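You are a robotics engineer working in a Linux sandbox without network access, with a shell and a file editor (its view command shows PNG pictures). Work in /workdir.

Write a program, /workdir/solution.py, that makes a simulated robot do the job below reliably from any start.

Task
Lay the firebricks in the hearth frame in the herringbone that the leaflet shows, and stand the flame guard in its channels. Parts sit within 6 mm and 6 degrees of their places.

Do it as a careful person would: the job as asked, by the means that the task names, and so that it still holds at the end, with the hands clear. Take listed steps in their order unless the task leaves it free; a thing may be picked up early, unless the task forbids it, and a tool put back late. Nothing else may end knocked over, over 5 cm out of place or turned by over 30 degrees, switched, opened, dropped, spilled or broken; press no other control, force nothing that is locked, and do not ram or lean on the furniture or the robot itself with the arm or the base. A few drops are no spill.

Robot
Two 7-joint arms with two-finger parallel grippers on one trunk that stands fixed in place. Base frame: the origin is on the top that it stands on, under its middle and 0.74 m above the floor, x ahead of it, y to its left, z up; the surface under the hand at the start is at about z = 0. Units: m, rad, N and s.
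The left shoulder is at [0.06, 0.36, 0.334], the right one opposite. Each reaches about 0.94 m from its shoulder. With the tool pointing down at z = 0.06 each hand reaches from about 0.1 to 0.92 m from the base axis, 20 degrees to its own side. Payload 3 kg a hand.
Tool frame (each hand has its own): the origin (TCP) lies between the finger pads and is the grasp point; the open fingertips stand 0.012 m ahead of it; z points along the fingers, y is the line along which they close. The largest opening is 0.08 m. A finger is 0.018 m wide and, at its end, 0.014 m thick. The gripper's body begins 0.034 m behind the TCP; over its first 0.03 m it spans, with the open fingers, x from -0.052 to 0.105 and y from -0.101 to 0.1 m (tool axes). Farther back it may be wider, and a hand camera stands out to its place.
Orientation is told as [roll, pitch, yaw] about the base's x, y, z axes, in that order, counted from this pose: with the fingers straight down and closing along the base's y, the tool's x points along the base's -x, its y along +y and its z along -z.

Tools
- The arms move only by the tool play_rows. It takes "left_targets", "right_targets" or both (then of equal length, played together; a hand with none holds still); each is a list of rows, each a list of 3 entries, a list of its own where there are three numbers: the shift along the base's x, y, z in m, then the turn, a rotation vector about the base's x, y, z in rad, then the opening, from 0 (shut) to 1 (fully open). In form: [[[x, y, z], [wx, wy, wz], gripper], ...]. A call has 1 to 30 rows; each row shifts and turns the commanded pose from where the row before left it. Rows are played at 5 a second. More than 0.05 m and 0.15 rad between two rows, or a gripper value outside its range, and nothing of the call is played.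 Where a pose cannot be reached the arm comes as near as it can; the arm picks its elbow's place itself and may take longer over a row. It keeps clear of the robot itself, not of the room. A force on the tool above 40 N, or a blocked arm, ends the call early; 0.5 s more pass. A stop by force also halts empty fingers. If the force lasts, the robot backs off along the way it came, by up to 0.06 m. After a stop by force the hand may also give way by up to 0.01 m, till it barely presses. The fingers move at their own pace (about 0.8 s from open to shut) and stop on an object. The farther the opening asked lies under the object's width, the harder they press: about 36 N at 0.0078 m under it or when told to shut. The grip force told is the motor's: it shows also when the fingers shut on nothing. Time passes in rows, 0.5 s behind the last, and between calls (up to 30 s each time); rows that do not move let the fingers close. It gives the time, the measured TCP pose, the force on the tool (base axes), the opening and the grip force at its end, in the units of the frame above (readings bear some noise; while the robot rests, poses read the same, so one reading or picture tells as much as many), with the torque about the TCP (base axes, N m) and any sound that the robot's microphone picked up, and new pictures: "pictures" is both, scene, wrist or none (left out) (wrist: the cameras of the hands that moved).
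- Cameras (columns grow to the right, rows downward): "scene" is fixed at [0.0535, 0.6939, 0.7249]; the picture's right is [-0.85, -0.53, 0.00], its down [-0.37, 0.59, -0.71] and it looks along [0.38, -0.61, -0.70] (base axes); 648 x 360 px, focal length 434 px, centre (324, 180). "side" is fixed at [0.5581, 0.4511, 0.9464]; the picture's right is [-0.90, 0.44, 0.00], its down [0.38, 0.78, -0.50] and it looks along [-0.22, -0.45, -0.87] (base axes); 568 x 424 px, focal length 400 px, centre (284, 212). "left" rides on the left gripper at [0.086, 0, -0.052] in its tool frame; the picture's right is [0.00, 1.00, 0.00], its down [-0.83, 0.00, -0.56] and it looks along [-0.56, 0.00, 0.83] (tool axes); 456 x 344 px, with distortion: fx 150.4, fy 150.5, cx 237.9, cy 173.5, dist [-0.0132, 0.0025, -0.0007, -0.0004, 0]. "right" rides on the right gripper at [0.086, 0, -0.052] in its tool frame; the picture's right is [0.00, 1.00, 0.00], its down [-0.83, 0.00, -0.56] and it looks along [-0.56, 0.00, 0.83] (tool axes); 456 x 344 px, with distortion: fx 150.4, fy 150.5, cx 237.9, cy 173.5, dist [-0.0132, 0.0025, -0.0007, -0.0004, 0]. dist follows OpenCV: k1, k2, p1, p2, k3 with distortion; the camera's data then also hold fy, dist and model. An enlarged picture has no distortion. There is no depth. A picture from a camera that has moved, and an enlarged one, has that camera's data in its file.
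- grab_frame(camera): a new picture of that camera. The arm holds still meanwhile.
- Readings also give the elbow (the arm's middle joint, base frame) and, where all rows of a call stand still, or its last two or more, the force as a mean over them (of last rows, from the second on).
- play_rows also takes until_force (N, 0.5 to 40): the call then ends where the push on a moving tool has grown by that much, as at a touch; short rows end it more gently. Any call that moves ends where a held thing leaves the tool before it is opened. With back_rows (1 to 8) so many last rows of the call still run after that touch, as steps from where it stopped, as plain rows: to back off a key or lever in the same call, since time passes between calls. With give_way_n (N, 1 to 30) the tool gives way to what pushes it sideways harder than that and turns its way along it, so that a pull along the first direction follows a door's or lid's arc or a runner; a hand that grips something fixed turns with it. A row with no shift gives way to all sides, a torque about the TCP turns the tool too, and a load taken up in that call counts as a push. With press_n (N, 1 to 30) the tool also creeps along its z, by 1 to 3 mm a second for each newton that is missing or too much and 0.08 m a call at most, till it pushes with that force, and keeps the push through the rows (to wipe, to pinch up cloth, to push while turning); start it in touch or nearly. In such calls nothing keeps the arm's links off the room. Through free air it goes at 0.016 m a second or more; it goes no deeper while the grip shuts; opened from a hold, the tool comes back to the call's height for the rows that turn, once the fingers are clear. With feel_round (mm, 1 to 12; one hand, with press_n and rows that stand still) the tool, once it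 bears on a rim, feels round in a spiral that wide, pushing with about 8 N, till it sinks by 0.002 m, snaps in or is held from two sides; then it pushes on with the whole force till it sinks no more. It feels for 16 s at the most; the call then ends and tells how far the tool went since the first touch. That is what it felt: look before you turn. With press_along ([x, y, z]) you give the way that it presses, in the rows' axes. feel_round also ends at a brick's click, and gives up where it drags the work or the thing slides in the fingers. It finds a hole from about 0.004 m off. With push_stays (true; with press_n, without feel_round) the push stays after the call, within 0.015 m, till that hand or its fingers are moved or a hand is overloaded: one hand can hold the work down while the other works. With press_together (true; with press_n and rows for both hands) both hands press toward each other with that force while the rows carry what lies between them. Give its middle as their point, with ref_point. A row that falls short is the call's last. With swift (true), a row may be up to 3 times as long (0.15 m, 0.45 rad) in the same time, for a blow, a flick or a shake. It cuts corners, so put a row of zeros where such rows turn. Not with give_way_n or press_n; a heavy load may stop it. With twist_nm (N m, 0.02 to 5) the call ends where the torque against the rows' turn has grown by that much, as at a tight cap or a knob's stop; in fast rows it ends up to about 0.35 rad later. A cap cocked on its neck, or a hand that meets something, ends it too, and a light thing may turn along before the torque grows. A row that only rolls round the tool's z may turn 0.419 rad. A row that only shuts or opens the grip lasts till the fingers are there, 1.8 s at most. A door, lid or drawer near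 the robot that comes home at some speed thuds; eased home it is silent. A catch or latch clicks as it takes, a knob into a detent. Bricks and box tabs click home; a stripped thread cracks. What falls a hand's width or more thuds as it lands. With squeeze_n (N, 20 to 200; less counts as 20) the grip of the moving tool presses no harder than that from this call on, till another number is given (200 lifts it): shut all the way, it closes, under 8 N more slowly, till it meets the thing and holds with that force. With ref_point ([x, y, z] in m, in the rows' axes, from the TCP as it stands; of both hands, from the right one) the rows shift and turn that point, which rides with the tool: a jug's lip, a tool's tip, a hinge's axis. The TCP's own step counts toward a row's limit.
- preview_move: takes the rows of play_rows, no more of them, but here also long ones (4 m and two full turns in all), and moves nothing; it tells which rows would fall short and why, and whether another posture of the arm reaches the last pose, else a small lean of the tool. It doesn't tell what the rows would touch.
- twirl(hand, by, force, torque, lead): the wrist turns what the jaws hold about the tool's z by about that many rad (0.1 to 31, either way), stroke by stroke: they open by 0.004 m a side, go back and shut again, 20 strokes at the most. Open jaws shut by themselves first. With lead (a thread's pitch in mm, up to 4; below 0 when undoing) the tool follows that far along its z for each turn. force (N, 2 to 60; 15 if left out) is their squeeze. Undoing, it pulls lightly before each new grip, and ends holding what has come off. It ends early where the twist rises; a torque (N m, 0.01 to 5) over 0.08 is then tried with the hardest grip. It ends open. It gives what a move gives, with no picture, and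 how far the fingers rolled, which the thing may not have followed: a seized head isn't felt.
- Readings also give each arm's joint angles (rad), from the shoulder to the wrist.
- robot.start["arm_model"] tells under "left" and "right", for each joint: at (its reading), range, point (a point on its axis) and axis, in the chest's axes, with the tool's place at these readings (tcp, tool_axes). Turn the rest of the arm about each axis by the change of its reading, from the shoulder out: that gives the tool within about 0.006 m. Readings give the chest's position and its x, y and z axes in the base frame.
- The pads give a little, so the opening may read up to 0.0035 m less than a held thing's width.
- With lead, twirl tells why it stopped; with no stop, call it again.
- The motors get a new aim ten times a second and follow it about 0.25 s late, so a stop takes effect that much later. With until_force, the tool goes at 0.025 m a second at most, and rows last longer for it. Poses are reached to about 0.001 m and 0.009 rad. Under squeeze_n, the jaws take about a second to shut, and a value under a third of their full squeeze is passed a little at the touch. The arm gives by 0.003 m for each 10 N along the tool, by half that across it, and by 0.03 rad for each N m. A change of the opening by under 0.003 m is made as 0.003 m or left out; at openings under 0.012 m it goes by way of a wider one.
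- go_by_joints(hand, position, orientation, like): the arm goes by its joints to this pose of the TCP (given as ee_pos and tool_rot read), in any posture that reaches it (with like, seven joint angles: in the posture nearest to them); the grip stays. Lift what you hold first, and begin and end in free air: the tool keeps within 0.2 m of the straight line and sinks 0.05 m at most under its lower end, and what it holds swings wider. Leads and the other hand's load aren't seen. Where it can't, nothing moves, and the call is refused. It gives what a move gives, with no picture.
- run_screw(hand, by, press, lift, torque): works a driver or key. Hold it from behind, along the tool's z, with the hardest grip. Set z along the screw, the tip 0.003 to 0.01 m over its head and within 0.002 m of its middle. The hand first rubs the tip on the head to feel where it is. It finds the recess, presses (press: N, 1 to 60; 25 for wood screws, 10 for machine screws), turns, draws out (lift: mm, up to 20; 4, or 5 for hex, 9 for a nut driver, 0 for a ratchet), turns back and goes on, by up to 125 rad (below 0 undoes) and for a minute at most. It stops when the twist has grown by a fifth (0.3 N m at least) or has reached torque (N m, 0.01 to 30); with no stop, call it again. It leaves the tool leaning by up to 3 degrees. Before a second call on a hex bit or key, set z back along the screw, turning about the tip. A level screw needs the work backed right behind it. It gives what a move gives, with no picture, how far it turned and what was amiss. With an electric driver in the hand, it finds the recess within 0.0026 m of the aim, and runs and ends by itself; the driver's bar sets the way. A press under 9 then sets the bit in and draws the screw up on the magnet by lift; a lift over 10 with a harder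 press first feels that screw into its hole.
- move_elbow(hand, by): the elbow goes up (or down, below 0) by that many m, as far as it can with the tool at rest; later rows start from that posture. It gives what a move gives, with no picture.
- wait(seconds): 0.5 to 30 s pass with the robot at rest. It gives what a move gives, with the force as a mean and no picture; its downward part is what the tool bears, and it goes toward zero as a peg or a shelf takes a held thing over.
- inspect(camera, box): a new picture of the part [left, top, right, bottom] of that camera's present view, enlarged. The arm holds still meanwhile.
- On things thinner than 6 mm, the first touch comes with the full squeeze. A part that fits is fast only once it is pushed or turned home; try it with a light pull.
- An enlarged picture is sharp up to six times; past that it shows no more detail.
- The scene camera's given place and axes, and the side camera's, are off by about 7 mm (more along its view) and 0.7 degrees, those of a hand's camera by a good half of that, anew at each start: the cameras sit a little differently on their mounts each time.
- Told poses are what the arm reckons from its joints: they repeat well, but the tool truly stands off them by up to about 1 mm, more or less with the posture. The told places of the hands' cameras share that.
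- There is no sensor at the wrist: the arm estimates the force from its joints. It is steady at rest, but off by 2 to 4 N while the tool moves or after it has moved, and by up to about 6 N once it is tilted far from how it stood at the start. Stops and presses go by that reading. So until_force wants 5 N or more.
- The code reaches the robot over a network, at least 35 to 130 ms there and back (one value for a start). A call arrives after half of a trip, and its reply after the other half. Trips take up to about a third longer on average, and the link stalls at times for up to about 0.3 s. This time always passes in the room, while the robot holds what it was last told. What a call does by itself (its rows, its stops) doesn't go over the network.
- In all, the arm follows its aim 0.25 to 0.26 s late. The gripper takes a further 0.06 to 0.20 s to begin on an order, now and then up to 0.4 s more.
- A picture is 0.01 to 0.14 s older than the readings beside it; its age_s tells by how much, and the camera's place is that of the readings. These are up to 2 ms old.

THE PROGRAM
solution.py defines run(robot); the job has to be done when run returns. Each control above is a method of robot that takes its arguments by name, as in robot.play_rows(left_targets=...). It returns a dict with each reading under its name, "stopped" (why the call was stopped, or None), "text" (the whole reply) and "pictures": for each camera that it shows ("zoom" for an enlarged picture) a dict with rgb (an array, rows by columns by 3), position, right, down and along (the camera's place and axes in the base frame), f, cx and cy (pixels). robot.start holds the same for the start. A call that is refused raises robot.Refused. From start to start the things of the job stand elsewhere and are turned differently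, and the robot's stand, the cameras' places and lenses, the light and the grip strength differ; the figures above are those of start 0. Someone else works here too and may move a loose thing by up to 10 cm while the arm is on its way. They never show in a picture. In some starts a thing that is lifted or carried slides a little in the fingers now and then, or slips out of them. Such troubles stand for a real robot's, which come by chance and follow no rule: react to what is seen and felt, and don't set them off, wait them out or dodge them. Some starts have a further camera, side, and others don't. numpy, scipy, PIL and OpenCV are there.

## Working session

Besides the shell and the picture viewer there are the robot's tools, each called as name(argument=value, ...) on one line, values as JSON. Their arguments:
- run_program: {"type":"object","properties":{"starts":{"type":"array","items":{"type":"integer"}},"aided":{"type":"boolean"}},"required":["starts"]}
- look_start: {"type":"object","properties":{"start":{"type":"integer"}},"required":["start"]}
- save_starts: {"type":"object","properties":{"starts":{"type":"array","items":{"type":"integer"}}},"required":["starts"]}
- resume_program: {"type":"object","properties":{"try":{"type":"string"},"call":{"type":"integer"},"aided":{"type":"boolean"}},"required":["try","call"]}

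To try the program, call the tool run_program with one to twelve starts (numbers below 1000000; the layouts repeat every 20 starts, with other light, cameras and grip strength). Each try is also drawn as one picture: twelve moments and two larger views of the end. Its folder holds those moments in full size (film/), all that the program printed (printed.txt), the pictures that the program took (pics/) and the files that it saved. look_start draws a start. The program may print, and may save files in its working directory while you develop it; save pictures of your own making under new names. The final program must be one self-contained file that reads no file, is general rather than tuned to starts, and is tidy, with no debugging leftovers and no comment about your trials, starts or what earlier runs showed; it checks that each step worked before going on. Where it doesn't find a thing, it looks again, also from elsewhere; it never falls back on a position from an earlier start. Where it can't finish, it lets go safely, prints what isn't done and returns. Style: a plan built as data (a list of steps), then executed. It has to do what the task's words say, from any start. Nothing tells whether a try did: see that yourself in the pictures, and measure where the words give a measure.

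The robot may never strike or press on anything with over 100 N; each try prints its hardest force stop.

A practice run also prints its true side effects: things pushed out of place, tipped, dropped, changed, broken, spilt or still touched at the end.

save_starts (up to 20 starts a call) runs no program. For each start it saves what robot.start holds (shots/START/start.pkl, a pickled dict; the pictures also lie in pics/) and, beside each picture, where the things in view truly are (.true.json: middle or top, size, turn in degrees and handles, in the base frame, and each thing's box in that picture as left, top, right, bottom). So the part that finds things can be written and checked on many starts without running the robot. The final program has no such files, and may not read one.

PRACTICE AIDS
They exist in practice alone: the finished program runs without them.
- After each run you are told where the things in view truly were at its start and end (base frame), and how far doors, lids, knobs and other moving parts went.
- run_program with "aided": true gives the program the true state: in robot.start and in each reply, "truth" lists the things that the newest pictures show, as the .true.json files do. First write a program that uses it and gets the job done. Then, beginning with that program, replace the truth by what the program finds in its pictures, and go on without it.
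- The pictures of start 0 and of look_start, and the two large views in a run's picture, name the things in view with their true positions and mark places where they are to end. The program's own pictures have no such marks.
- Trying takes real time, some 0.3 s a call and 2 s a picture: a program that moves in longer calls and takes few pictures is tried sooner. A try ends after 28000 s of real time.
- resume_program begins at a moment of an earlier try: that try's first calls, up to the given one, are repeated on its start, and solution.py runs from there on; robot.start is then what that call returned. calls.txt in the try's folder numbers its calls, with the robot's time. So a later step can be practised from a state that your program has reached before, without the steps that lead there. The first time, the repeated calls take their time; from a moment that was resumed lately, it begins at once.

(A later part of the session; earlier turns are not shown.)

run_program(starts=[150,151,152,153,154,155,156,157,158,159])

```text
start 150: the program ran to its end; ended at 940 s after 662 calls; force stops 0; side effects: none; picture: runs/058_start150/film.png
truly, at the start (base frame, m): hearth frame middle [0.327, -0.034, 0.015], turned -176.0 degrees; long firebrick middle [0.342, -0.417, 0.019], turned 94.0 degrees; square firebrick middle [0.434, -0.484, 0.019], turned 44.0 degrees; long firebrick middle [0.345, -0.299, 0.019], turned -90.0 degrees; square firebrick middle [0.221, -0.371, 0.019], turned -37.0 degrees; long firebrick middle [0.229, -0.501, 0.018], turned -120.0 degrees; long firebrick middle [0.205, -0.227, 0.017], turned 134.0 degrees; long firebrick middle [0.345, 0.199, 0.019], turned -90.0 degrees; long firebrick middle [0.303, 0.329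, 0.019], turned 41.0 degrees; long firebrick middle [0.211, 0.206, 0.019], turned 44.0 degrees; square firebrick middle [0.546, 0.219, 0.017], turned -138.0 degrees; square firebrick middle [0.432, 0.25, 0.019], turned 83.0 degrees; long firebrick middle [0.507, 0.364, 0.019], turned 88.0 degrees; flame guard middle [0.51, -0.365, 0.038], turned -90.0 degrees; firebrick hearth leaflet middle [0.641, -0.05, 0.133], turned -90.0 degrees; parts board middle [0.375, 0.265, 0.004], turned -90.0 degrees
truly, at the end (base frame, m): hearth frame middle [0.327, -0.034, 0.015], turned -176.0 degrees; long firebrick middle [0.426, -0.017, 0.015], turned -86.0 degrees; square firebrick middle [0.221, 0.043, 0.015], turned -176.0 degrees; long firebrick middle [0.379, -0.071, 0.015], turned -86.0 degrees; square firebrick middle [0.432, -0.092, 0.015], turned -85.0 degrees; long firebrick middle [0.303, -0.051, 0.015], turned -176.0 degrees; long firebrick middle [0.255, -0.104, 0.015], turned 4.0 degrees; long firebrick middle [0.273, 0.022, 0.015], turned -86.0 degrees; long firebrick middle [0.226, -0.031, 0.015], turned 94.0 degrees; long firebrick middle [0.349, 0.002, 0.015], turned 4.0 degrees; square firebrick middle [0.33, -0.1, 0.015], turned -86.0 degrees; square firebrick middle [0.32, 0.051, 0.015], turned 94.0 degrees; long firebrick middle [0.396, 0.056, 0.015], turned 4.0 degrees; flame guard middle [0.334, -0.14, 0.034], turned 4.0 degrees; parts board middle [0.374, -0.365, 0.017], turned -90.0 degrees
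lay brick 3: the brick is not where it was
The hearth is finished.

start 151: the program ran to its end; ended at 852 s after 610 calls; force stops 0; side effects: none; picture: runs/058_start151/film.png
truly, at the start (base frame, m): hearth frame middle [0.343, -0.041, 0.015], turned -85.0 degrees; long firebrick middle [0.284, -0.486, 0.019], turned 40.0 degrees; square firebrick middle [0.361, -0.381, 0.019], turned -15.0 degrees; long firebrick middle [0.328, -0.273, 0.019], turned -54.0 degrees; square firebrick middle [0.46, -0.39, 0.019], turned -133.0 degrees; long firebrick middle [0.226, -0.394, 0.019], turned 1.0 degrees; long firebrick middle [0.216, -0.257, 0.019], turned -78.0 degrees; long firebrick middle [0.36, 0.191, 0.019], turned -3.0 degrees; long firebrick middle [0.387, 0.369, 0.019], turned 71.0 degrees; long firebrick middle [0.234, 0.215, 0.019], turned -52.0 degrees; square firebrick middle [0.48, 0.297, 0.019], turned -152.0 degrees; square firebrick middle [0.489, 0.382, 0.019], turned 42.0 degrees; long firebrick middle [0.257, 0.331, 0.019], turned -92.0 degrees; flame guard middle [0.51, -0.365, 0.038], turned -90.0 degrees; parts board middle [0.375, -0.365, 0.017], turned -90.0 degrees; parts board middle [0.37, 0.261, 0.004], turned -92.0 degrees
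truly, at the end (base frame, m): hearth frame middle [0.343, -0.041, 0.015], turned -85.0 degrees; long firebrick middle [0.415, -0.11, 0.015], turned 94.0 degrees; square firebrick middle [0.409, -0.036, 0.015], turned 5.0 degrees; long firebrick middle [0.252, 0.026, 0.015], turned -86.0 degrees; square firebrick middle [0.4, 0.064, 0.015], turned -85.0 degrees; long firebrick middle [0.324, 0.059, 0.015], turned 4.0 degrees; long firebrick middle [0.38, 0.011, 0.015], turned 4.0 degrees; long firebrick middle [0.288, -0.096, 0.015], turned 4.0 degrees; long firebrick middle [0.339, -0.142, 0.015], turned 5.0 degrees; long firebrick middle [0.307, -0.019, 0.015], turned -86.0 degrees; square firebrick middle [0.259, -0.048, 0.015], turned -175.0 degrees; square firebrick middle [0.266, -0.148, 0.015], turned 95.0 degrees; long firebrick middle [0.361, -0.065, 0.015], turned -86.0 degrees; flame guard middle [0.448, -0.034, 0.034], turned -85.0 degrees; parts board middle [0.374, -0.365, 0.017], turned -90.0 degrees
lay brick 2: the left hand has lost what it held
lay brick 5: the left hand has lost what it held
lay brick 9: the brick is not where it was
The hearth is finished.

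start 152: the program ran to its end; ended at 658 s after 526 calls; force stops 0; side effects: none; picture: runs/058_start152/film.png
truly, at the start (base frame, m): hearth frame middle [0.351, -0.074, 0.015], turned -90.0 degrees; long firebrick middle [0.344, -0.482, 0.019], turned -90.0 degrees; square firebrick middle [0.408, -0.447, 0.019], turned 173.0 degrees; long firebrick middle [0.343, -0.35, 0.019], turned -90.0 degrees; square firebrick middle [0.405, -0.368, 0.019], turned -86.0 degrees; long firebrick middle [0.235, -0.552, 0.018], turned 68.0 degrees; long firebrick middle [0.239, -0.301, 0.019], turned 64.0 degrees; long firebrick middle [0.403, 0.209, 0.019], turned 160.0 degrees; long firebrick middle [0.324, 0.311, 0.019], turned -87.0 degrees; long firebrick middle [0.218, 0.216, 0.019], turned 74.0 degrees; square firebrick middle [0.235, 0.321, 0.019], turned -61.0 degrees; square firebrick middle [0.542, 0.192, 0.016], turned 148.0 degrees; long firebrick middle [0.464, 0.352, 0.019], turned -172.0 degrees; flame guard middle [0.509, -0.414, 0.038], turned -90.0 degrees; parts board middle [0.374, -0.415, 0.017], turned -90.0 degrees; firebrick hearth leaflet middle [0.641, -0.1, 0.133], turned -90.0 degrees
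truly, at the end (base frame, m): hearth frame middle [0.351, -0.074, 0.015], turned -90.0 degrees; long firebrick middle [0.392, -0.024, 0.015], turned 0.0 degrees; square firebrick middle [0.417, -0.075, 0.015], turned -90.0 degrees; long firebrick middle [0.341, -0.174, 0.015], turned 0.0 degrees; square firebrick middle [0.266, -0.175, 0.015], turned -90.0 degrees; long firebrick middle [0.417, -0.15, 0.015], turned -90.0 degrees; long firebrick middle [0.367, -0.099, 0.015], turned 90.0 degrees; long firebrick middle [0.292, -0.125, 0.015], turned 0.0 degrees; long firebrick middle [0.317, -0.049, 0.015], turned -90.0 degrees; long firebrick middle [0.341, 0.026, 0.015], turned 0.0 degrees; square firebrick middle [0.417, 0.026, 0.015], turned 180.0 degrees; square firebrick middle [0.267, -0.076, 0.015], turned 90.0 degrees; long firebrick middle [0.267, -0.001, 0.015], turned 90.0 degrees; flame guard middle [0.456, -0.075, 0.034], turned -90.0 degrees; parts board middle [0.373, -0.415, 0.017], turned -90.0 degrees
lay brick 11: the right hand has lost what it held
The hearth is finished.

start 153: the program ran to its end; ended at 741 s after 548 calls; force stops 0; side effects: none; picture: runs/058_start153/film.png
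truly, at the start (base frame, m): hearth frame middle [0.328, -0.034, 0.015], turned 178.0 degrees; long firebrick middle [0.341, -0.441, 0.019], turned -86.0 degrees; square firebrick middle [0.424, -0.419, 0.019], turned -86.0 degrees; long firebrick middle [0.331, -0.309, 0.019], turned -86.0 degrees; square firebrick middle [0.433, -0.327, 0.019], turned -38.0 degrees; long firebrick middle [0.276, -0.48, 0.019], turned 94.0 degrees; long firebrick middle [0.232, -0.282, 0.019], turned 158.0 degrees; long firebrick middle [0.538, 0.273, 0.019], turned 159.0 degrees; long firebrick middle [0.393, 0.247, 0.019], turned -9.0 degrees; long firebrick middle [0.21, 0.233, 0.018], turned -133.0 degrees; square firebrick middle [0.491, 0.171, 0.019], turned 77.0 degrees; square firebrick middle [0.379, 0.386, 0.019], turned 115.0 degrees; long firebrick middle [0.213, 0.356, 0.019], turned -157.0 degrees; flame guard middle [0.501, -0.364, 0.038], turned -86.0 degrees; parts board middle [0.366, -0.373, 0.017], turned -86.0 degrees; parts board middle [0.375, 0.265, 0.004], turned -90.0 degrees
truly, at the end (base frame, m): hearth frame middle [0.328, -0.034, 0.015], turned 178.0 degrees; long firebrick middle [0.429, -0.028, 0.015], turned 88.0 degrees; square firebrick middle [0.326, -0.099, 0.015], turned -2.0 degrees; long firebrick middle [0.228, -0.02, 0.015], turned -93.0 degrees; square firebrick middle [0.425, -0.103, 0.015], turned -92.0 degrees; long firebrick middle [0.376, -0.077, 0.015], turned -92.0 degrees; long firebrick middle [0.355, -0.001, 0.015], turned 178.0 degrees; long firebrick middle [0.281, 0.027, 0.015], turned 88.0 degrees; long firebrick middle [0.405, 0.048, 0.015], turned -2.0 degrees; long firebrick middle [0.25, -0.096, 0.015], turned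 178.0 degrees; square firebrick middle [0.331, 0.05, 0.015], turned 89.0 degrees; square firebrick middle [0.231, 0.054, 0.015], turned -93.0 degrees; long firebrick middle [0.302, -0.048, 0.015], turned 178.0 degrees; flame guard middle [0.323, -0.14, 0.034], turned -2.0 degrees; parts board middle [0.365, -0.373, 0.017], turned -86.0 degrees
lay brick 11: the right hand has lost what it held
The hearth is finished.

start 154: the program ran to its end; ended at 773 s after 587 calls; force stops 0; side effects: none; picture: runs/058_start154/film.png
truly, at the start (base frame, m): hearth frame middle [0.397, -0.047, 0.015], turned 178.0 degrees; long firebrick middle [0.345, -0.431, 0.019], turned -90.0 degrees; square firebrick middle [0.436, -0.362, 0.019], turned 105.0 degrees; long firebrick middle [0.345, -0.299, 0.019], turned -90.0 degrees; square firebrick middle [0.444, -0.485, 0.019], turned -174.0 degrees; long firebrick middle [0.207, -0.498, 0.017], turned -62.0 degrees; long firebrick middle [0.209, -0.254, 0.018], turned 89.0 degrees; long firebrick middle [0.338, 0.185, 0.019], turned 116.0 degrees; long firebrick middle [0.312, 0.377, 0.019], turned -6.0 degrees; long firebrick middle [0.211, 0.148, 0.019], turned -81.0 degrees; square firebrick middle [0.49, 0.4, 0.015], turned -145.0 degrees; square firebrick middle [0.502, 0.284, 0.019], turned -60.0 degrees; long firebrick middle [0.212, 0.286, 0.019], turned -149.0 degrees; flame guard middle [0.51, -0.365, 0.038], turned -90.0 degrees; parts board middle [0.375, -0.365, 0.017], turned -90.0 degrees; firebrick hearth leaflet middle [0.641, -0.05, 0.133], turned -90.0 degrees
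truly, at the end (base frame, m): hearth frame middle [0.381, -0.046, 0.015], turned 179.0 degrees; long firebrick middle [0.482, -0.038, 0.015], turned 89.0 degrees; square firebrick middle [0.379, -0.112, 0.015], turned 179.0 degrees; long firebrick middle [0.407, -0.013, 0.015], turned -1.0 degrees; square firebrick middle [0.283, 0.04, 0.015], turned -91.0 degrees; long firebrick middle [0.303, -0.111, 0.015], turned -1.0 degrees; long firebrick middle [0.357, -0.062, 0.015], turned 0.0 degrees; long firebrick middle [0.457, 0.037, 0.015], turned -1.0 degrees; long firebrick middle [0.282, -0.035, 0.015], turned -92.0 degrees; long firebrick middle [0.332, 0.015, 0.015], turned 89.0 degrees; square firebrick middle [0.48, -0.114, 0.015], turned 89.0 degrees; square firebrick middle [0.382, 0.037, 0.015], turned -91.0 degrees; long firebrick middle [0.432, -0.088, 0.015], turned 89.0 degrees; flame guard middle [0.379, -0.152, 0.034], turned -1.0 degrees; parts board middle [0.376, -0.365, 0.017], turned -90.0 degrees
The hearth is finished.

start 155: the program ran to its end; ended at 720 s after 551 calls; force stops 0; side effects: none; picture: runs/058_start155/film.png
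truly, at the start (base frame, m): hearth frame middle [0.291, -0.054, 0.015], turned -92.0 degrees; long firebrick middle [0.329, -0.44, 0.019], turned -94.0 degrees; square firebrick middle [0.443, -0.41, 0.019], turned 144.0 degrees; long firebrick middle [0.338, -0.308, 0.019], turned -94.0 degrees; square firebrick middle [0.411, -0.319, 0.019], turned -142.0 degrees; long firebrick middle [0.262, -0.474, 0.019], turned -92.0 degrees; long firebrick middle [0.253, -0.303, 0.019], turned -94.0 degrees; long firebrick middle [0.313, 0.208, 0.019], turned -56.0 degrees; long firebrick middle [0.33, 0.34, 0.019], turned -87.0 degrees; long firebrick middle [0.228, 0.321, 0.019], turned -177.0 degrees; square firebrick middle [0.484, 0.376, 0.019], turned 150.0 degrees; square firebrick middle [0.399, 0.347, 0.019], turned 63.0 degrees; long firebrick middle [0.531, 0.272, 0.018], turned 162.0 degrees; flame guard middle [0.498, -0.385, 0.038], turned -94.0 degrees; firebrick hearth leaflet middle [0.641, -0.05, 0.133], turned -90.0 degrees; parts board middle [0.363, 0.275, 0.004], turned -87.0 degrees
truly, at the end (base frame, m): hearth frame middle [0.291, -0.054, 0.015], turned -92.0 degrees; long firebrick middle [0.305, -0.08, 0.015], turned -91.0 degrees; square firebrick middle [0.359, 0.044, 0.015], turned 178.0 degrees; long firebrick middle [0.23, -0.103, 0.015], turned 178.0 degrees; square firebrick middle [0.203, -0.151, 0.015], turned -2.0 degrees; long firebrick middle [0.355, -0.131, 0.015], turned -92.0 degrees; long firebrick middle [0.258, -0.03, 0.015], turned -92.0 degrees; long firebrick middle [0.277, -0.154, 0.015], turned -2.0 degrees; long firebrick middle [0.284, 0.045, 0.015], turned 178.0 degrees; long firebrick middle [0.333, -0.006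, 0.015], turned 178.0 degrees; square firebrick middle [0.206, -0.051, 0.015], turned 88.0 degrees; square firebrick middle [0.356, -0.056, 0.015], turned 88.0 degrees; long firebrick middle [0.209, 0.024, 0.015], turned 88.0 degrees; flame guard middle [0.397, -0.056, 0.034], turned -92.0 degrees; parts board middle [0.364, -0.376, 0.017], turned -94.0 degrees
lay brick 1: the left hand has lost what it held
The hearth is finished.

start 156: the program ran to its end; ended at 835 s after 629 calls; force stops 0; side effects: none; picture: runs/058_start156/film.png
truly, at the start (base frame, m): hearth frame middle [0.359, -0.038, 0.015], turned 170.0 degrees; long firebrick middle [0.345, -0.494, 0.019], turned -100.0 degrees; square firebrick middle [0.4, -0.379, 0.019], turned 179.0 degrees; long firebrick middle [0.335, -0.3, 0.019], turned -90.0 degrees; square firebrick middle [0.419, -0.284, 0.019], turned -178.0 degrees; long firebrick middle [0.251, -0.459, 0.019], turned 107.0 degrees; long firebrick middle [0.222, -0.293, 0.019], turned -109.0 degrees; long firebrick middle [0.322, 0.212, 0.019], turned -93.0 degrees; long firebrick middle [0.471, 0.369, 0.019], turned -151.0 degrees; long firebrick middle [0.207, 0.19, 0.019], turned -104.0 degrees; square firebrick middle [0.408, 0.223, 0.019], turned -93.0 degrees; square firebrick middle [0.486, 0.268, 0.019], turned 27.0 degrees; long firebrick middle [0.21, 0.31, 0.019], turned -126.0 degrees; flame guard middle [0.501, -0.365, 0.038], turned -90.0 degrees; firebrick hearth leaflet middle [0.64, -0.064, 0.133], turned -90.0 degrees; parts board middle [0.366, -0.366, 0.017], turned -90.0 degrees
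truly, at the end (base frame, m): hearth frame middle [0.359, -0.038, 0.015], turned 170.0 degrees; long firebrick middle [0.459, -0.047, 0.015], turned 79.0 degrees; square firebrick middle [0.446, -0.121, 0.015], turned 79.0 degrees; long firebrick middle [0.321, 0.028, 0.015], turned -100.0 degrees; square firebrick middle [0.277, 0.063, 0.015], turned 169.0 degrees; long firebrick middle [0.331, -0.049, 0.015], turned 170.0 degrees; long firebrick middle [0.401, -0.088, 0.015], turned -101.0 degrees; long firebrick middle [0.262, -0.01, 0.015], turned -100.0 degrees; long firebrick middle [0.449, 0.031, 0.015], turned 169.0 degrees; long firebrick middle [0.39, -0.009, 0.015], turned 170.0 degrees; square firebrick middle [0.347, -0.103, 0.015], turned -100.0 degrees; square firebrick middle [0.375, 0.044, 0.015], turned 81.0 degrees; long firebrick middle [0.273, -0.089, 0.015], turned 170.0 degrees; flame guard middle [0.339, -0.142, 0.034], turned -10.0 degrees; parts board middle [0.366, -0.366, 0.017], turned -90.0 degrees
lay brick 4: the left hand has lost what it held
lay brick 9: the brick is not where it was
The hearth is finished.

start 157: the program ran to its end; ended at 835 s after 638 calls; force stops 0; side effects: none; picture: runs/058_start157/film.png
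truly, at the start (base frame, m): hearth frame middle [0.382, -0.049, 0.015], turned 86.0 degrees; long firebrick middle [0.319, -0.501, 0.017], turned -23.0 degrees; square firebrick middle [0.41, -0.382, 0.019], turned 51.0 degrees; long firebrick middle [0.284, -0.354, 0.019], turned -90.0 degrees; square firebrick middle [0.461, -0.283, 0.019], turned 178.0 degrees; long firebrick middle [0.21, -0.473, 0.019], turned 96.0 degrees; long firebrick middle [0.229, -0.235, 0.019], turned 178.0 degrees; long firebrick middle [0.31, 0.204, 0.019], turned -96.0 degrees; long firebrick middle [0.527, 0.405, 0.011], turned 175.0 degrees; long firebrick middle [0.32, 0.321, 0.019], turned -72.0 degrees; square firebrick middle [0.214, 0.398, 0.019], turned -74.0 degrees; square firebrick middle [0.397, 0.198, 0.019], turned 167.0 degrees; long firebrick middle [0.468, 0.263, 0.019], turned -95.0 degrees; flame guard middle [0.502, -0.352, 0.038], turned -89.0 degrees; parts board middle [0.367, -0.353, 0.017], turned -89.0 degrees; firebrick hearth leaflet middle [0.641, -0.05, 0.133], turned -90.0 degrees
truly, at the end (base frame, m): hearth frame middle [0.382, -0.049, 0.015], turned 86.0 degrees; long firebrick middle [0.368, -0.022, 0.015], turned 86.0 degrees; square firebrick middle [0.315, -0.044, 0.015], turned 86.0 degrees; long firebrick middle [0.414, -0.075, 0.015], turned -94.0 degrees; square firebrick middle [0.466, -0.054, 0.015], turned 178.0 degrees; long firebrick middle [0.321, 0.03, 0.015], turned -94.0 degrees; long firebrick middle [0.398, 0.051, 0.015], turned 176.0 degrees; long firebrick middle [0.386, -0.149, 0.015], turned 176.0 degrees; long firebrick middle [0.443, -0.001, 0.015], turned 176.0 degrees; long firebrick middle [0.338, -0.095,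 0.015], turned 176.0 degrees; square firebrick middle [0.312, -0.144, 0.015], turned -94.0 degrees; square firebrick middle [0.473, 0.046, 0.015], turned 86.0 degrees; long firebrick middle [0.462, -0.129, 0.015], turned 86.0 degrees; flame guard middle [0.277, -0.041, 0.034], turned -94.0 degrees; parts board middle [0.367, -0.353, 0.017], turned -89.0 degrees
lay brick 10: the right hand has lost what it held
The hearth is finished.

start 158: the program ran to its end; ended at 703 s after 537 calls; force stops 0; side effects: none; picture: runs/058_start158/film.png
truly, at the start (base frame, m): hearth frame middle [0.385, -0.105, 0.015], turned -83.0 degrees; long firebrick middle [0.366, -0.489, 0.019], turned -88.0 degrees; square firebrick middle [0.231, -0.513, 0.019], turned -125.0 degrees; long firebrick middle [0.377, -0.332, 0.019], turned 157.0 degrees; square firebrick middle [0.434, -0.539, 0.017], turned -81.0 degrees; long firebrick middle [0.232, -0.429, 0.019], turned 0.0 degrees; long firebrick middle [0.225, -0.326, 0.019], turned -25.0 degrees; long firebrick middle [0.345, 0.149, 0.019], turned -90.0 degrees; long firebrick middle [0.394, 0.323, 0.019], turned 169.0 degrees; long firebrick middle [0.205, 0.163, 0.018], turned 4.0 degrees; square firebrick middle [0.252, 0.35, 0.018], turned -92.0 degrees; square firebrick middle [0.242, 0.271, 0.019], turned 154.0 degrees; long firebrick middle [0.503, 0.226, 0.019], turned -101.0 degrees; flame guard middle [0.485, -0.401, 0.038], turned -91.0 degrees; parts board middle [0.35, -0.398, 0.017], turned -91.0 degrees; firebrick hearth leaflet middle [0.651, -0.12, 0.133], turned -90.0 degrees
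truly, at the end (base frame, m): hearth frame middle [0.385, -0.105, 0.015], turned -83.0 degrees; long firebrick middle [0.348, -0.084, 0.015], turned -83.0 degrees; square firebrick middle [0.451, -0.095, 0.015], turned -83.0 degrees; long firebrick middle [0.361, -0.007, 0.015], turned -173.0 degrees; square firebrick middle [0.314, -0.215, 0.015], turned -83.0 degrees; long firebrick middle [0.461, -0.171, 0.015], turned 97.0 degrees; long firebrick middle [0.405, -0.127, 0.015], turned 98.0 degrees; long firebrick middle [0.334, -0.162, 0.015], turned -172.0 degrees; long firebrick middle [0.387, -0.205, 0.015], turned -173.0 degrees; long firebrick middle [0.419, -0.05, 0.015], turned 7.0 degrees; square firebrick middle [0.437, 0.002, 0.015], turned -83.0 degrees; square firebrick middle [0.301, -0.116, 0.015], turned 97.0 degrees; long firebrick middle [0.291, -0.042, 0.015], turned -83.0 degrees; flame guard middle [0.49, -0.09, 0.034], turned -83.0 degrees; parts board middle [0.351, -0.397, 0.017], turned -91.0 degrees
The hearth is finished.

start 159: the program ran to its end; ended at 602 s after 524 calls; force stops 0; side effects: none; picture: runs/058_start159/film.png
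truly, at the start (base frame, m): hearth frame middle [0.353, 0.001, 0.015], turned -17.0 degrees; long firebrick middle [0.312, -0.363, 0.019], turned -90.0 degrees; square firebrick middle [0.385, -0.328, 0.019], turned 17.0 degrees; long firebrick middle [0.311, -0.231, 0.019], turned -90.0 degrees; square firebrick middle [0.396, -0.246, 0.019], turned -90.0 degrees; long firebrick middle [0.403, -0.434, 0.018], turned -86.0 degrees; long firebrick middle [0.241, -0.215, 0.019], turned 82.0 degrees; long firebrick middle [0.33, 0.233, 0.019], turned 83.0 degrees; long firebrick middle [0.543, 0.317, 0.018], turned -117.0 degrees; long firebrick middle [0.334, 0.385, 0.019], turned 105.0 degrees; square firebrick middle [0.43, 0.265, 0.019], turned -90.0 degrees; square firebrick middle [0.445, 0.383, 0.019], turned -106.0 degrees; long firebrick middle [0.211, 0.338, 0.019], turned 13.0 degrees; flame guard middle [0.477, -0.296, 0.038], turned -90.0 degrees; firebrick hearth leaflet middle [0.641, -0.052, 0.133], turned -87.0 degrees; parts board middle [0.375, 0.315, 0.004], turned -90.0 degrees
truly, at the end (base frame, m): hearth frame middle [0.353, 0.001, 0.015], turned -17.0 degrees; long firebrick middle [0.385, -0.071, 0.015], turned 73.0 degrees; square firebrick middle [0.276, 0.093, 0.015], turned -107.0 degrees; long firebrick middle [0.447, -0.037, 0.015], turned -107.0 degrees; square firebrick middle [0.426, -0.109, 0.015], turned -107.0 degrees; long firebrick middle [0.382, 0.009, 0.015], turned -17.0 degrees; long firebrick middle [0.319, -0.025, 0.015], turned 164.0 degrees; long firebrick middle [0.254, 0.021, 0.015], turned 73.0 degrees; long firebrick middle [0.257, -0.059, 0.015], turned 164.0 degrees; long firebrick middle [0.317, 0.054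, 0.015], turned 73.0 degrees; square firebrick middle [0.372, 0.065, 0.015], turned -106.0 degrees; square firebrick middle [0.329, -0.081, 0.015], turned 163.0 degrees; long firebrick middle [0.443, 0.044, 0.015], turned 163.0 degrees; flame guard middle [0.384, 0.103, 0.034], turned -17.0 degrees; parts board middle [0.375, 0.315, 0.004], turned -90.0 degrees
The hearth is finished.
```

```bash
cd /workdir && cat > tmp/end058.txt <<'E'
150 F 0.327 -0.034 -176;L 0.426 -0.017 -86;S 0.221 0.043 -176;L 0.379 -0.071 -86;S 0.432 -0.092 -85;L 0.303 -0.051 -176;L 0.255 -0.104 4;L 0.273 0.022 -86;L 0.226 -0.031 94;L 0.349 0.002 4;S 0.33 -0.1 -86;S 0.32 0.051 94;L 0.396 0.056 4;G 0.334 -0.14 4
151 F 0.343 -0.041 -85;L 0.415 -0.11 94;S 0.409 -0.036 5;L 0.252 0.026 -86;S 0.4 0.064 -85;L 0.324 0.059 4;L 0.38 0.011 4;L 0.288 -0.096 4;L 0.339 -0.142 5;L 0.307 -0.019 -86;S 0.259 -0.048 -175;S 0.266 -0.148 95;L 0.361 -0.065 -86;G 0.448 -0.034 -85
152 F 0.351 -0.074 -90;L 0.392 -0.024 0;S 0.417 -0.075 -90;L 0.341 -0.174 0;S 0.266 -0.175 -90;L 0.417 -0.15 -90;L 0.367 -0.099 90;L 0.292 -0.125 0;L 0.317 -0.049 -90;L 0.341 0.026 0;S 0.417 0.026 180;S 0.267 -0.076 90;L 0.267 -0.001 90;G 0.456 -0.075 -90
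153 F 0.328 -0.034 178;L 0.429 -0.028 88;S 0.326 -0.099 -2;L 0.228 -0.02 -93;S 0.425 -0.103 -92;L 0.376 -0.077 -92;L 0.355 -0.001 178;L 0.281 0.027 88;L 0.405 0.048 -2;L 0.25 -0.096 178;S 0.331 0.05 89;S 0.231 0.054 -93;L 0.302 -0.048 178;G 0.323 -0.14 -2
154 F 0.381 -0.046 179;L 0.482 -0.038 89;S 0.379 -0.112 179;L 0.407 -0.013 -1;S 0.283 0.04 -91;L 0.303 -0.111 -1;L 0.357 -0.062 0;L 0.457 0.037 -1;L 0.282 -0.035 -92;L 0.332 0.015 89;S 0.48 -0.114 89;S 0.382 0.037 -91;L 0.432 -0.088 89;G 0.379 -0.152 -1
155 F 0.291 -0.054 -92;L 0.305 -0.08 -91;S 0.359 0.044 178;L 0.23 -0.103 178;S 0.203 -0.151 -2;L 0.355 -0.131 -92;L 0.258 -0.03 -92;L 0.277 -0.154 -2;L 0.284 0.045 178;L 0.333 -0.006 178;S 0.206 -0.051 88;S 0.356 -0.056 88;L 0.209 0.024 88;G 0.397 -0.056 -92
156 F 0.359 -0.038 170;L 0.459 -0.047 79;S 0.446 -0.121 79;L 0.321 0.028 -100;S 0.277 0.063 169;L 0.331 -0.049 170;L 0.401 -0.088 -101;L 0.262 -0.01 -100;L 0.449 0.031 169;L 0.39 -0.009 170;S 0.347 -0.103 -100;S 0.375 0.044 81;L 0.273 -0.089 170;G 0.339 -0.142 -10
157 F 0.382 -0.049 86;L 0.368 -0.022 86;S 0.315 -0.044 86;L 0.414 -0.075 -94;S 0.466 -0.054 178;L 0.321 0.03 -94;L 0.398 0.051 176;L 0.386 -0.149 176;L 0.443 -0.001 176;L 0.338 -0.095 176;S 0.312 -0.144 -94;S 0.473 0.046 86;L 0.462 -0.129 86;G 0.277 -0.041 -94
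158 F 0.385 -0.105 -83;L 0.348 -0.084 -83;S 0.451 -0.095 -83;L 0.361 -0.007 -173;S 0.314 -0.215 -83;L 0.461 -0.171 97;L 0.405 -0.127 98;L 0.334 -0.162 -172;L 0.387 -0.205 -173;L 0.419 -0.05 7;S 0.437 0.002 -83;S 0.301 -0.116 97;L 0.291 -0.042 -83;G 0.49 -0.09 -83
159 F 0.353 0.001 -17;L 0.385 -0.071 73;S 0.276 0.093 -107;L 0.447 -0.037 -107;S 0.426 -0.109 -107;L 0.382 0.009 -17;L 0.319 -0.025 164;L 0.254 0.021 73;L 0.257 -0.059 164;L 0.317 0.054 73;S 0.372 0.065 -106;S 0.329 -0.081 163;L 0.443 0.044 163;G 0.384 0.103 -17
E
python tmp/t95.py 058; cmp solution.py tmp/final_v4.py && cmp solution.py runs/058_start159/solution.py && echo same; grep -nE "truth|open\(['\"]|pickle|start [0-9]|TODO|debug" solution.py
```

```text
150 bricks 12 cells 20 max 2.1 mm 1 deg; guard 0.5 mm 0 deg
151 bricks 12 cells 20 max 3.8 mm 1 deg; guard 2.3 mm 0 deg
152 bricks 12 cells 20 max 2.0 mm 0 deg; guard 1.4 mm 0 deg
153 bricks 12 cells 20 max 1.6 mm 1 deg; guard 1.3 mm 0 deg
154 bricks 12 cells 20 max 1.9 mm 1 deg; guard 0.2 mm 0 deg
155 bricks 12 cells 20 max 2.2 mm 1 deg; guard 1.7 mm 0 deg
156 bricks 12 cells 20 max 2.1 mm 1 deg; guard 1.6 mm 0 deg
157 bricks 12 cells 20 max 2.8 mm 2 deg; guard 1.0 mm 0 deg
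158 bricks 12 cells 20 max 2.9 mm 1 deg; guard 2.1 mm 0 deg
159 bricks 12 cells 20 max 2.1 mm 1 deg; guard 0.6 mm 0 deg
same
```

View /workdir/tmp/m.png

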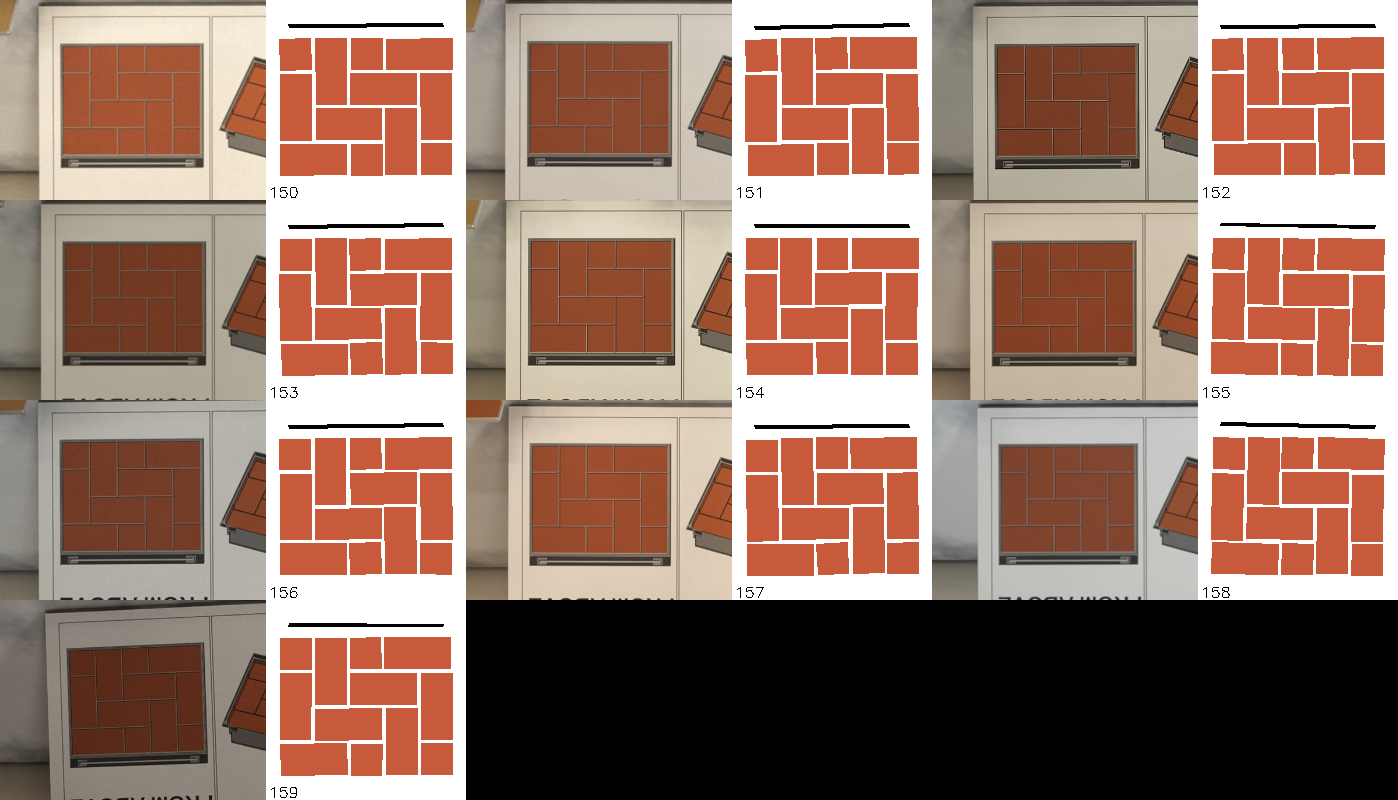

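View /workdir/runs/058_start159/film.png

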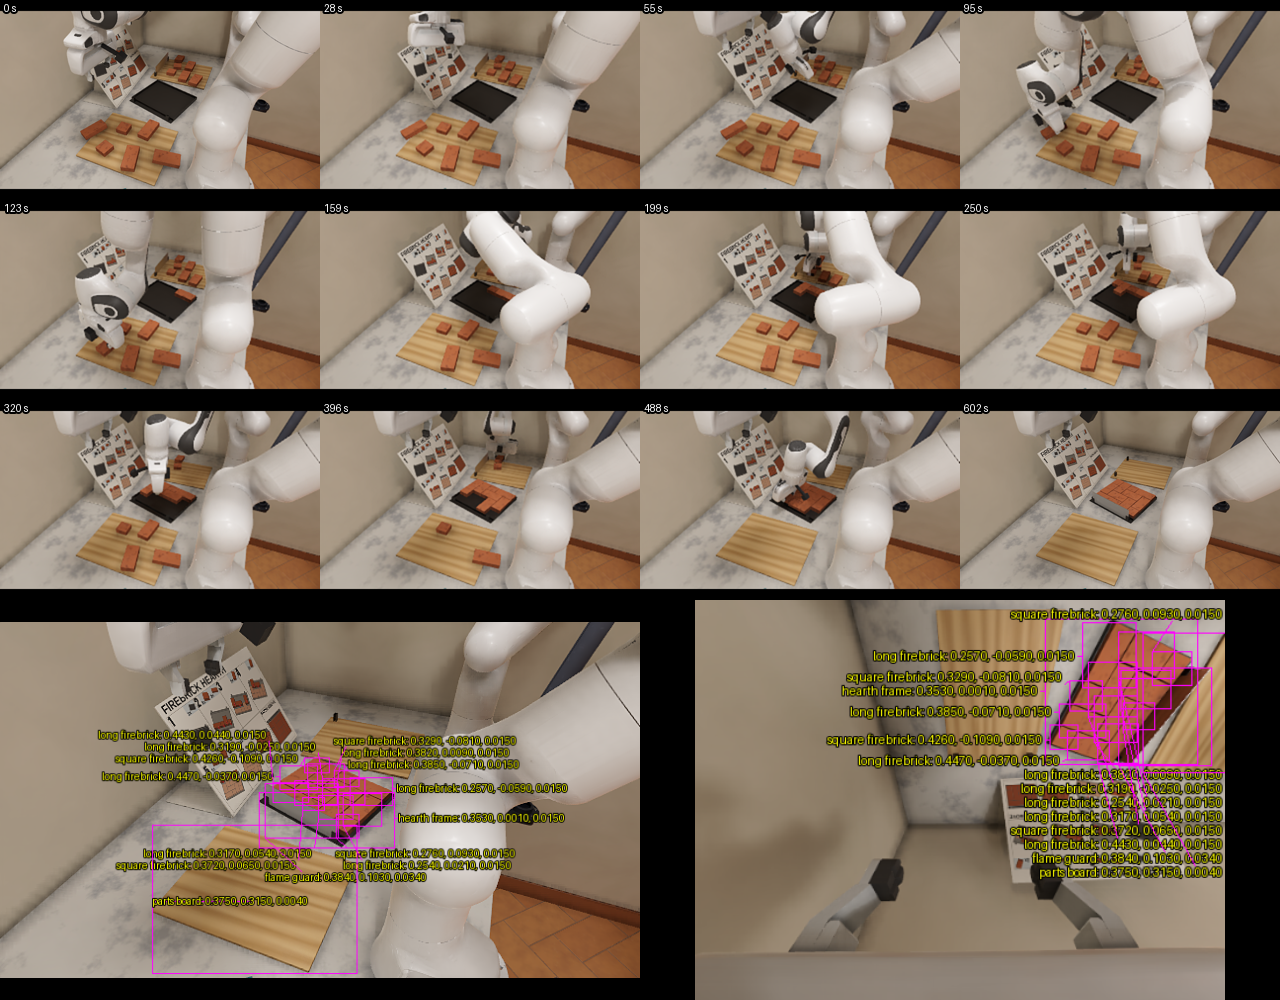

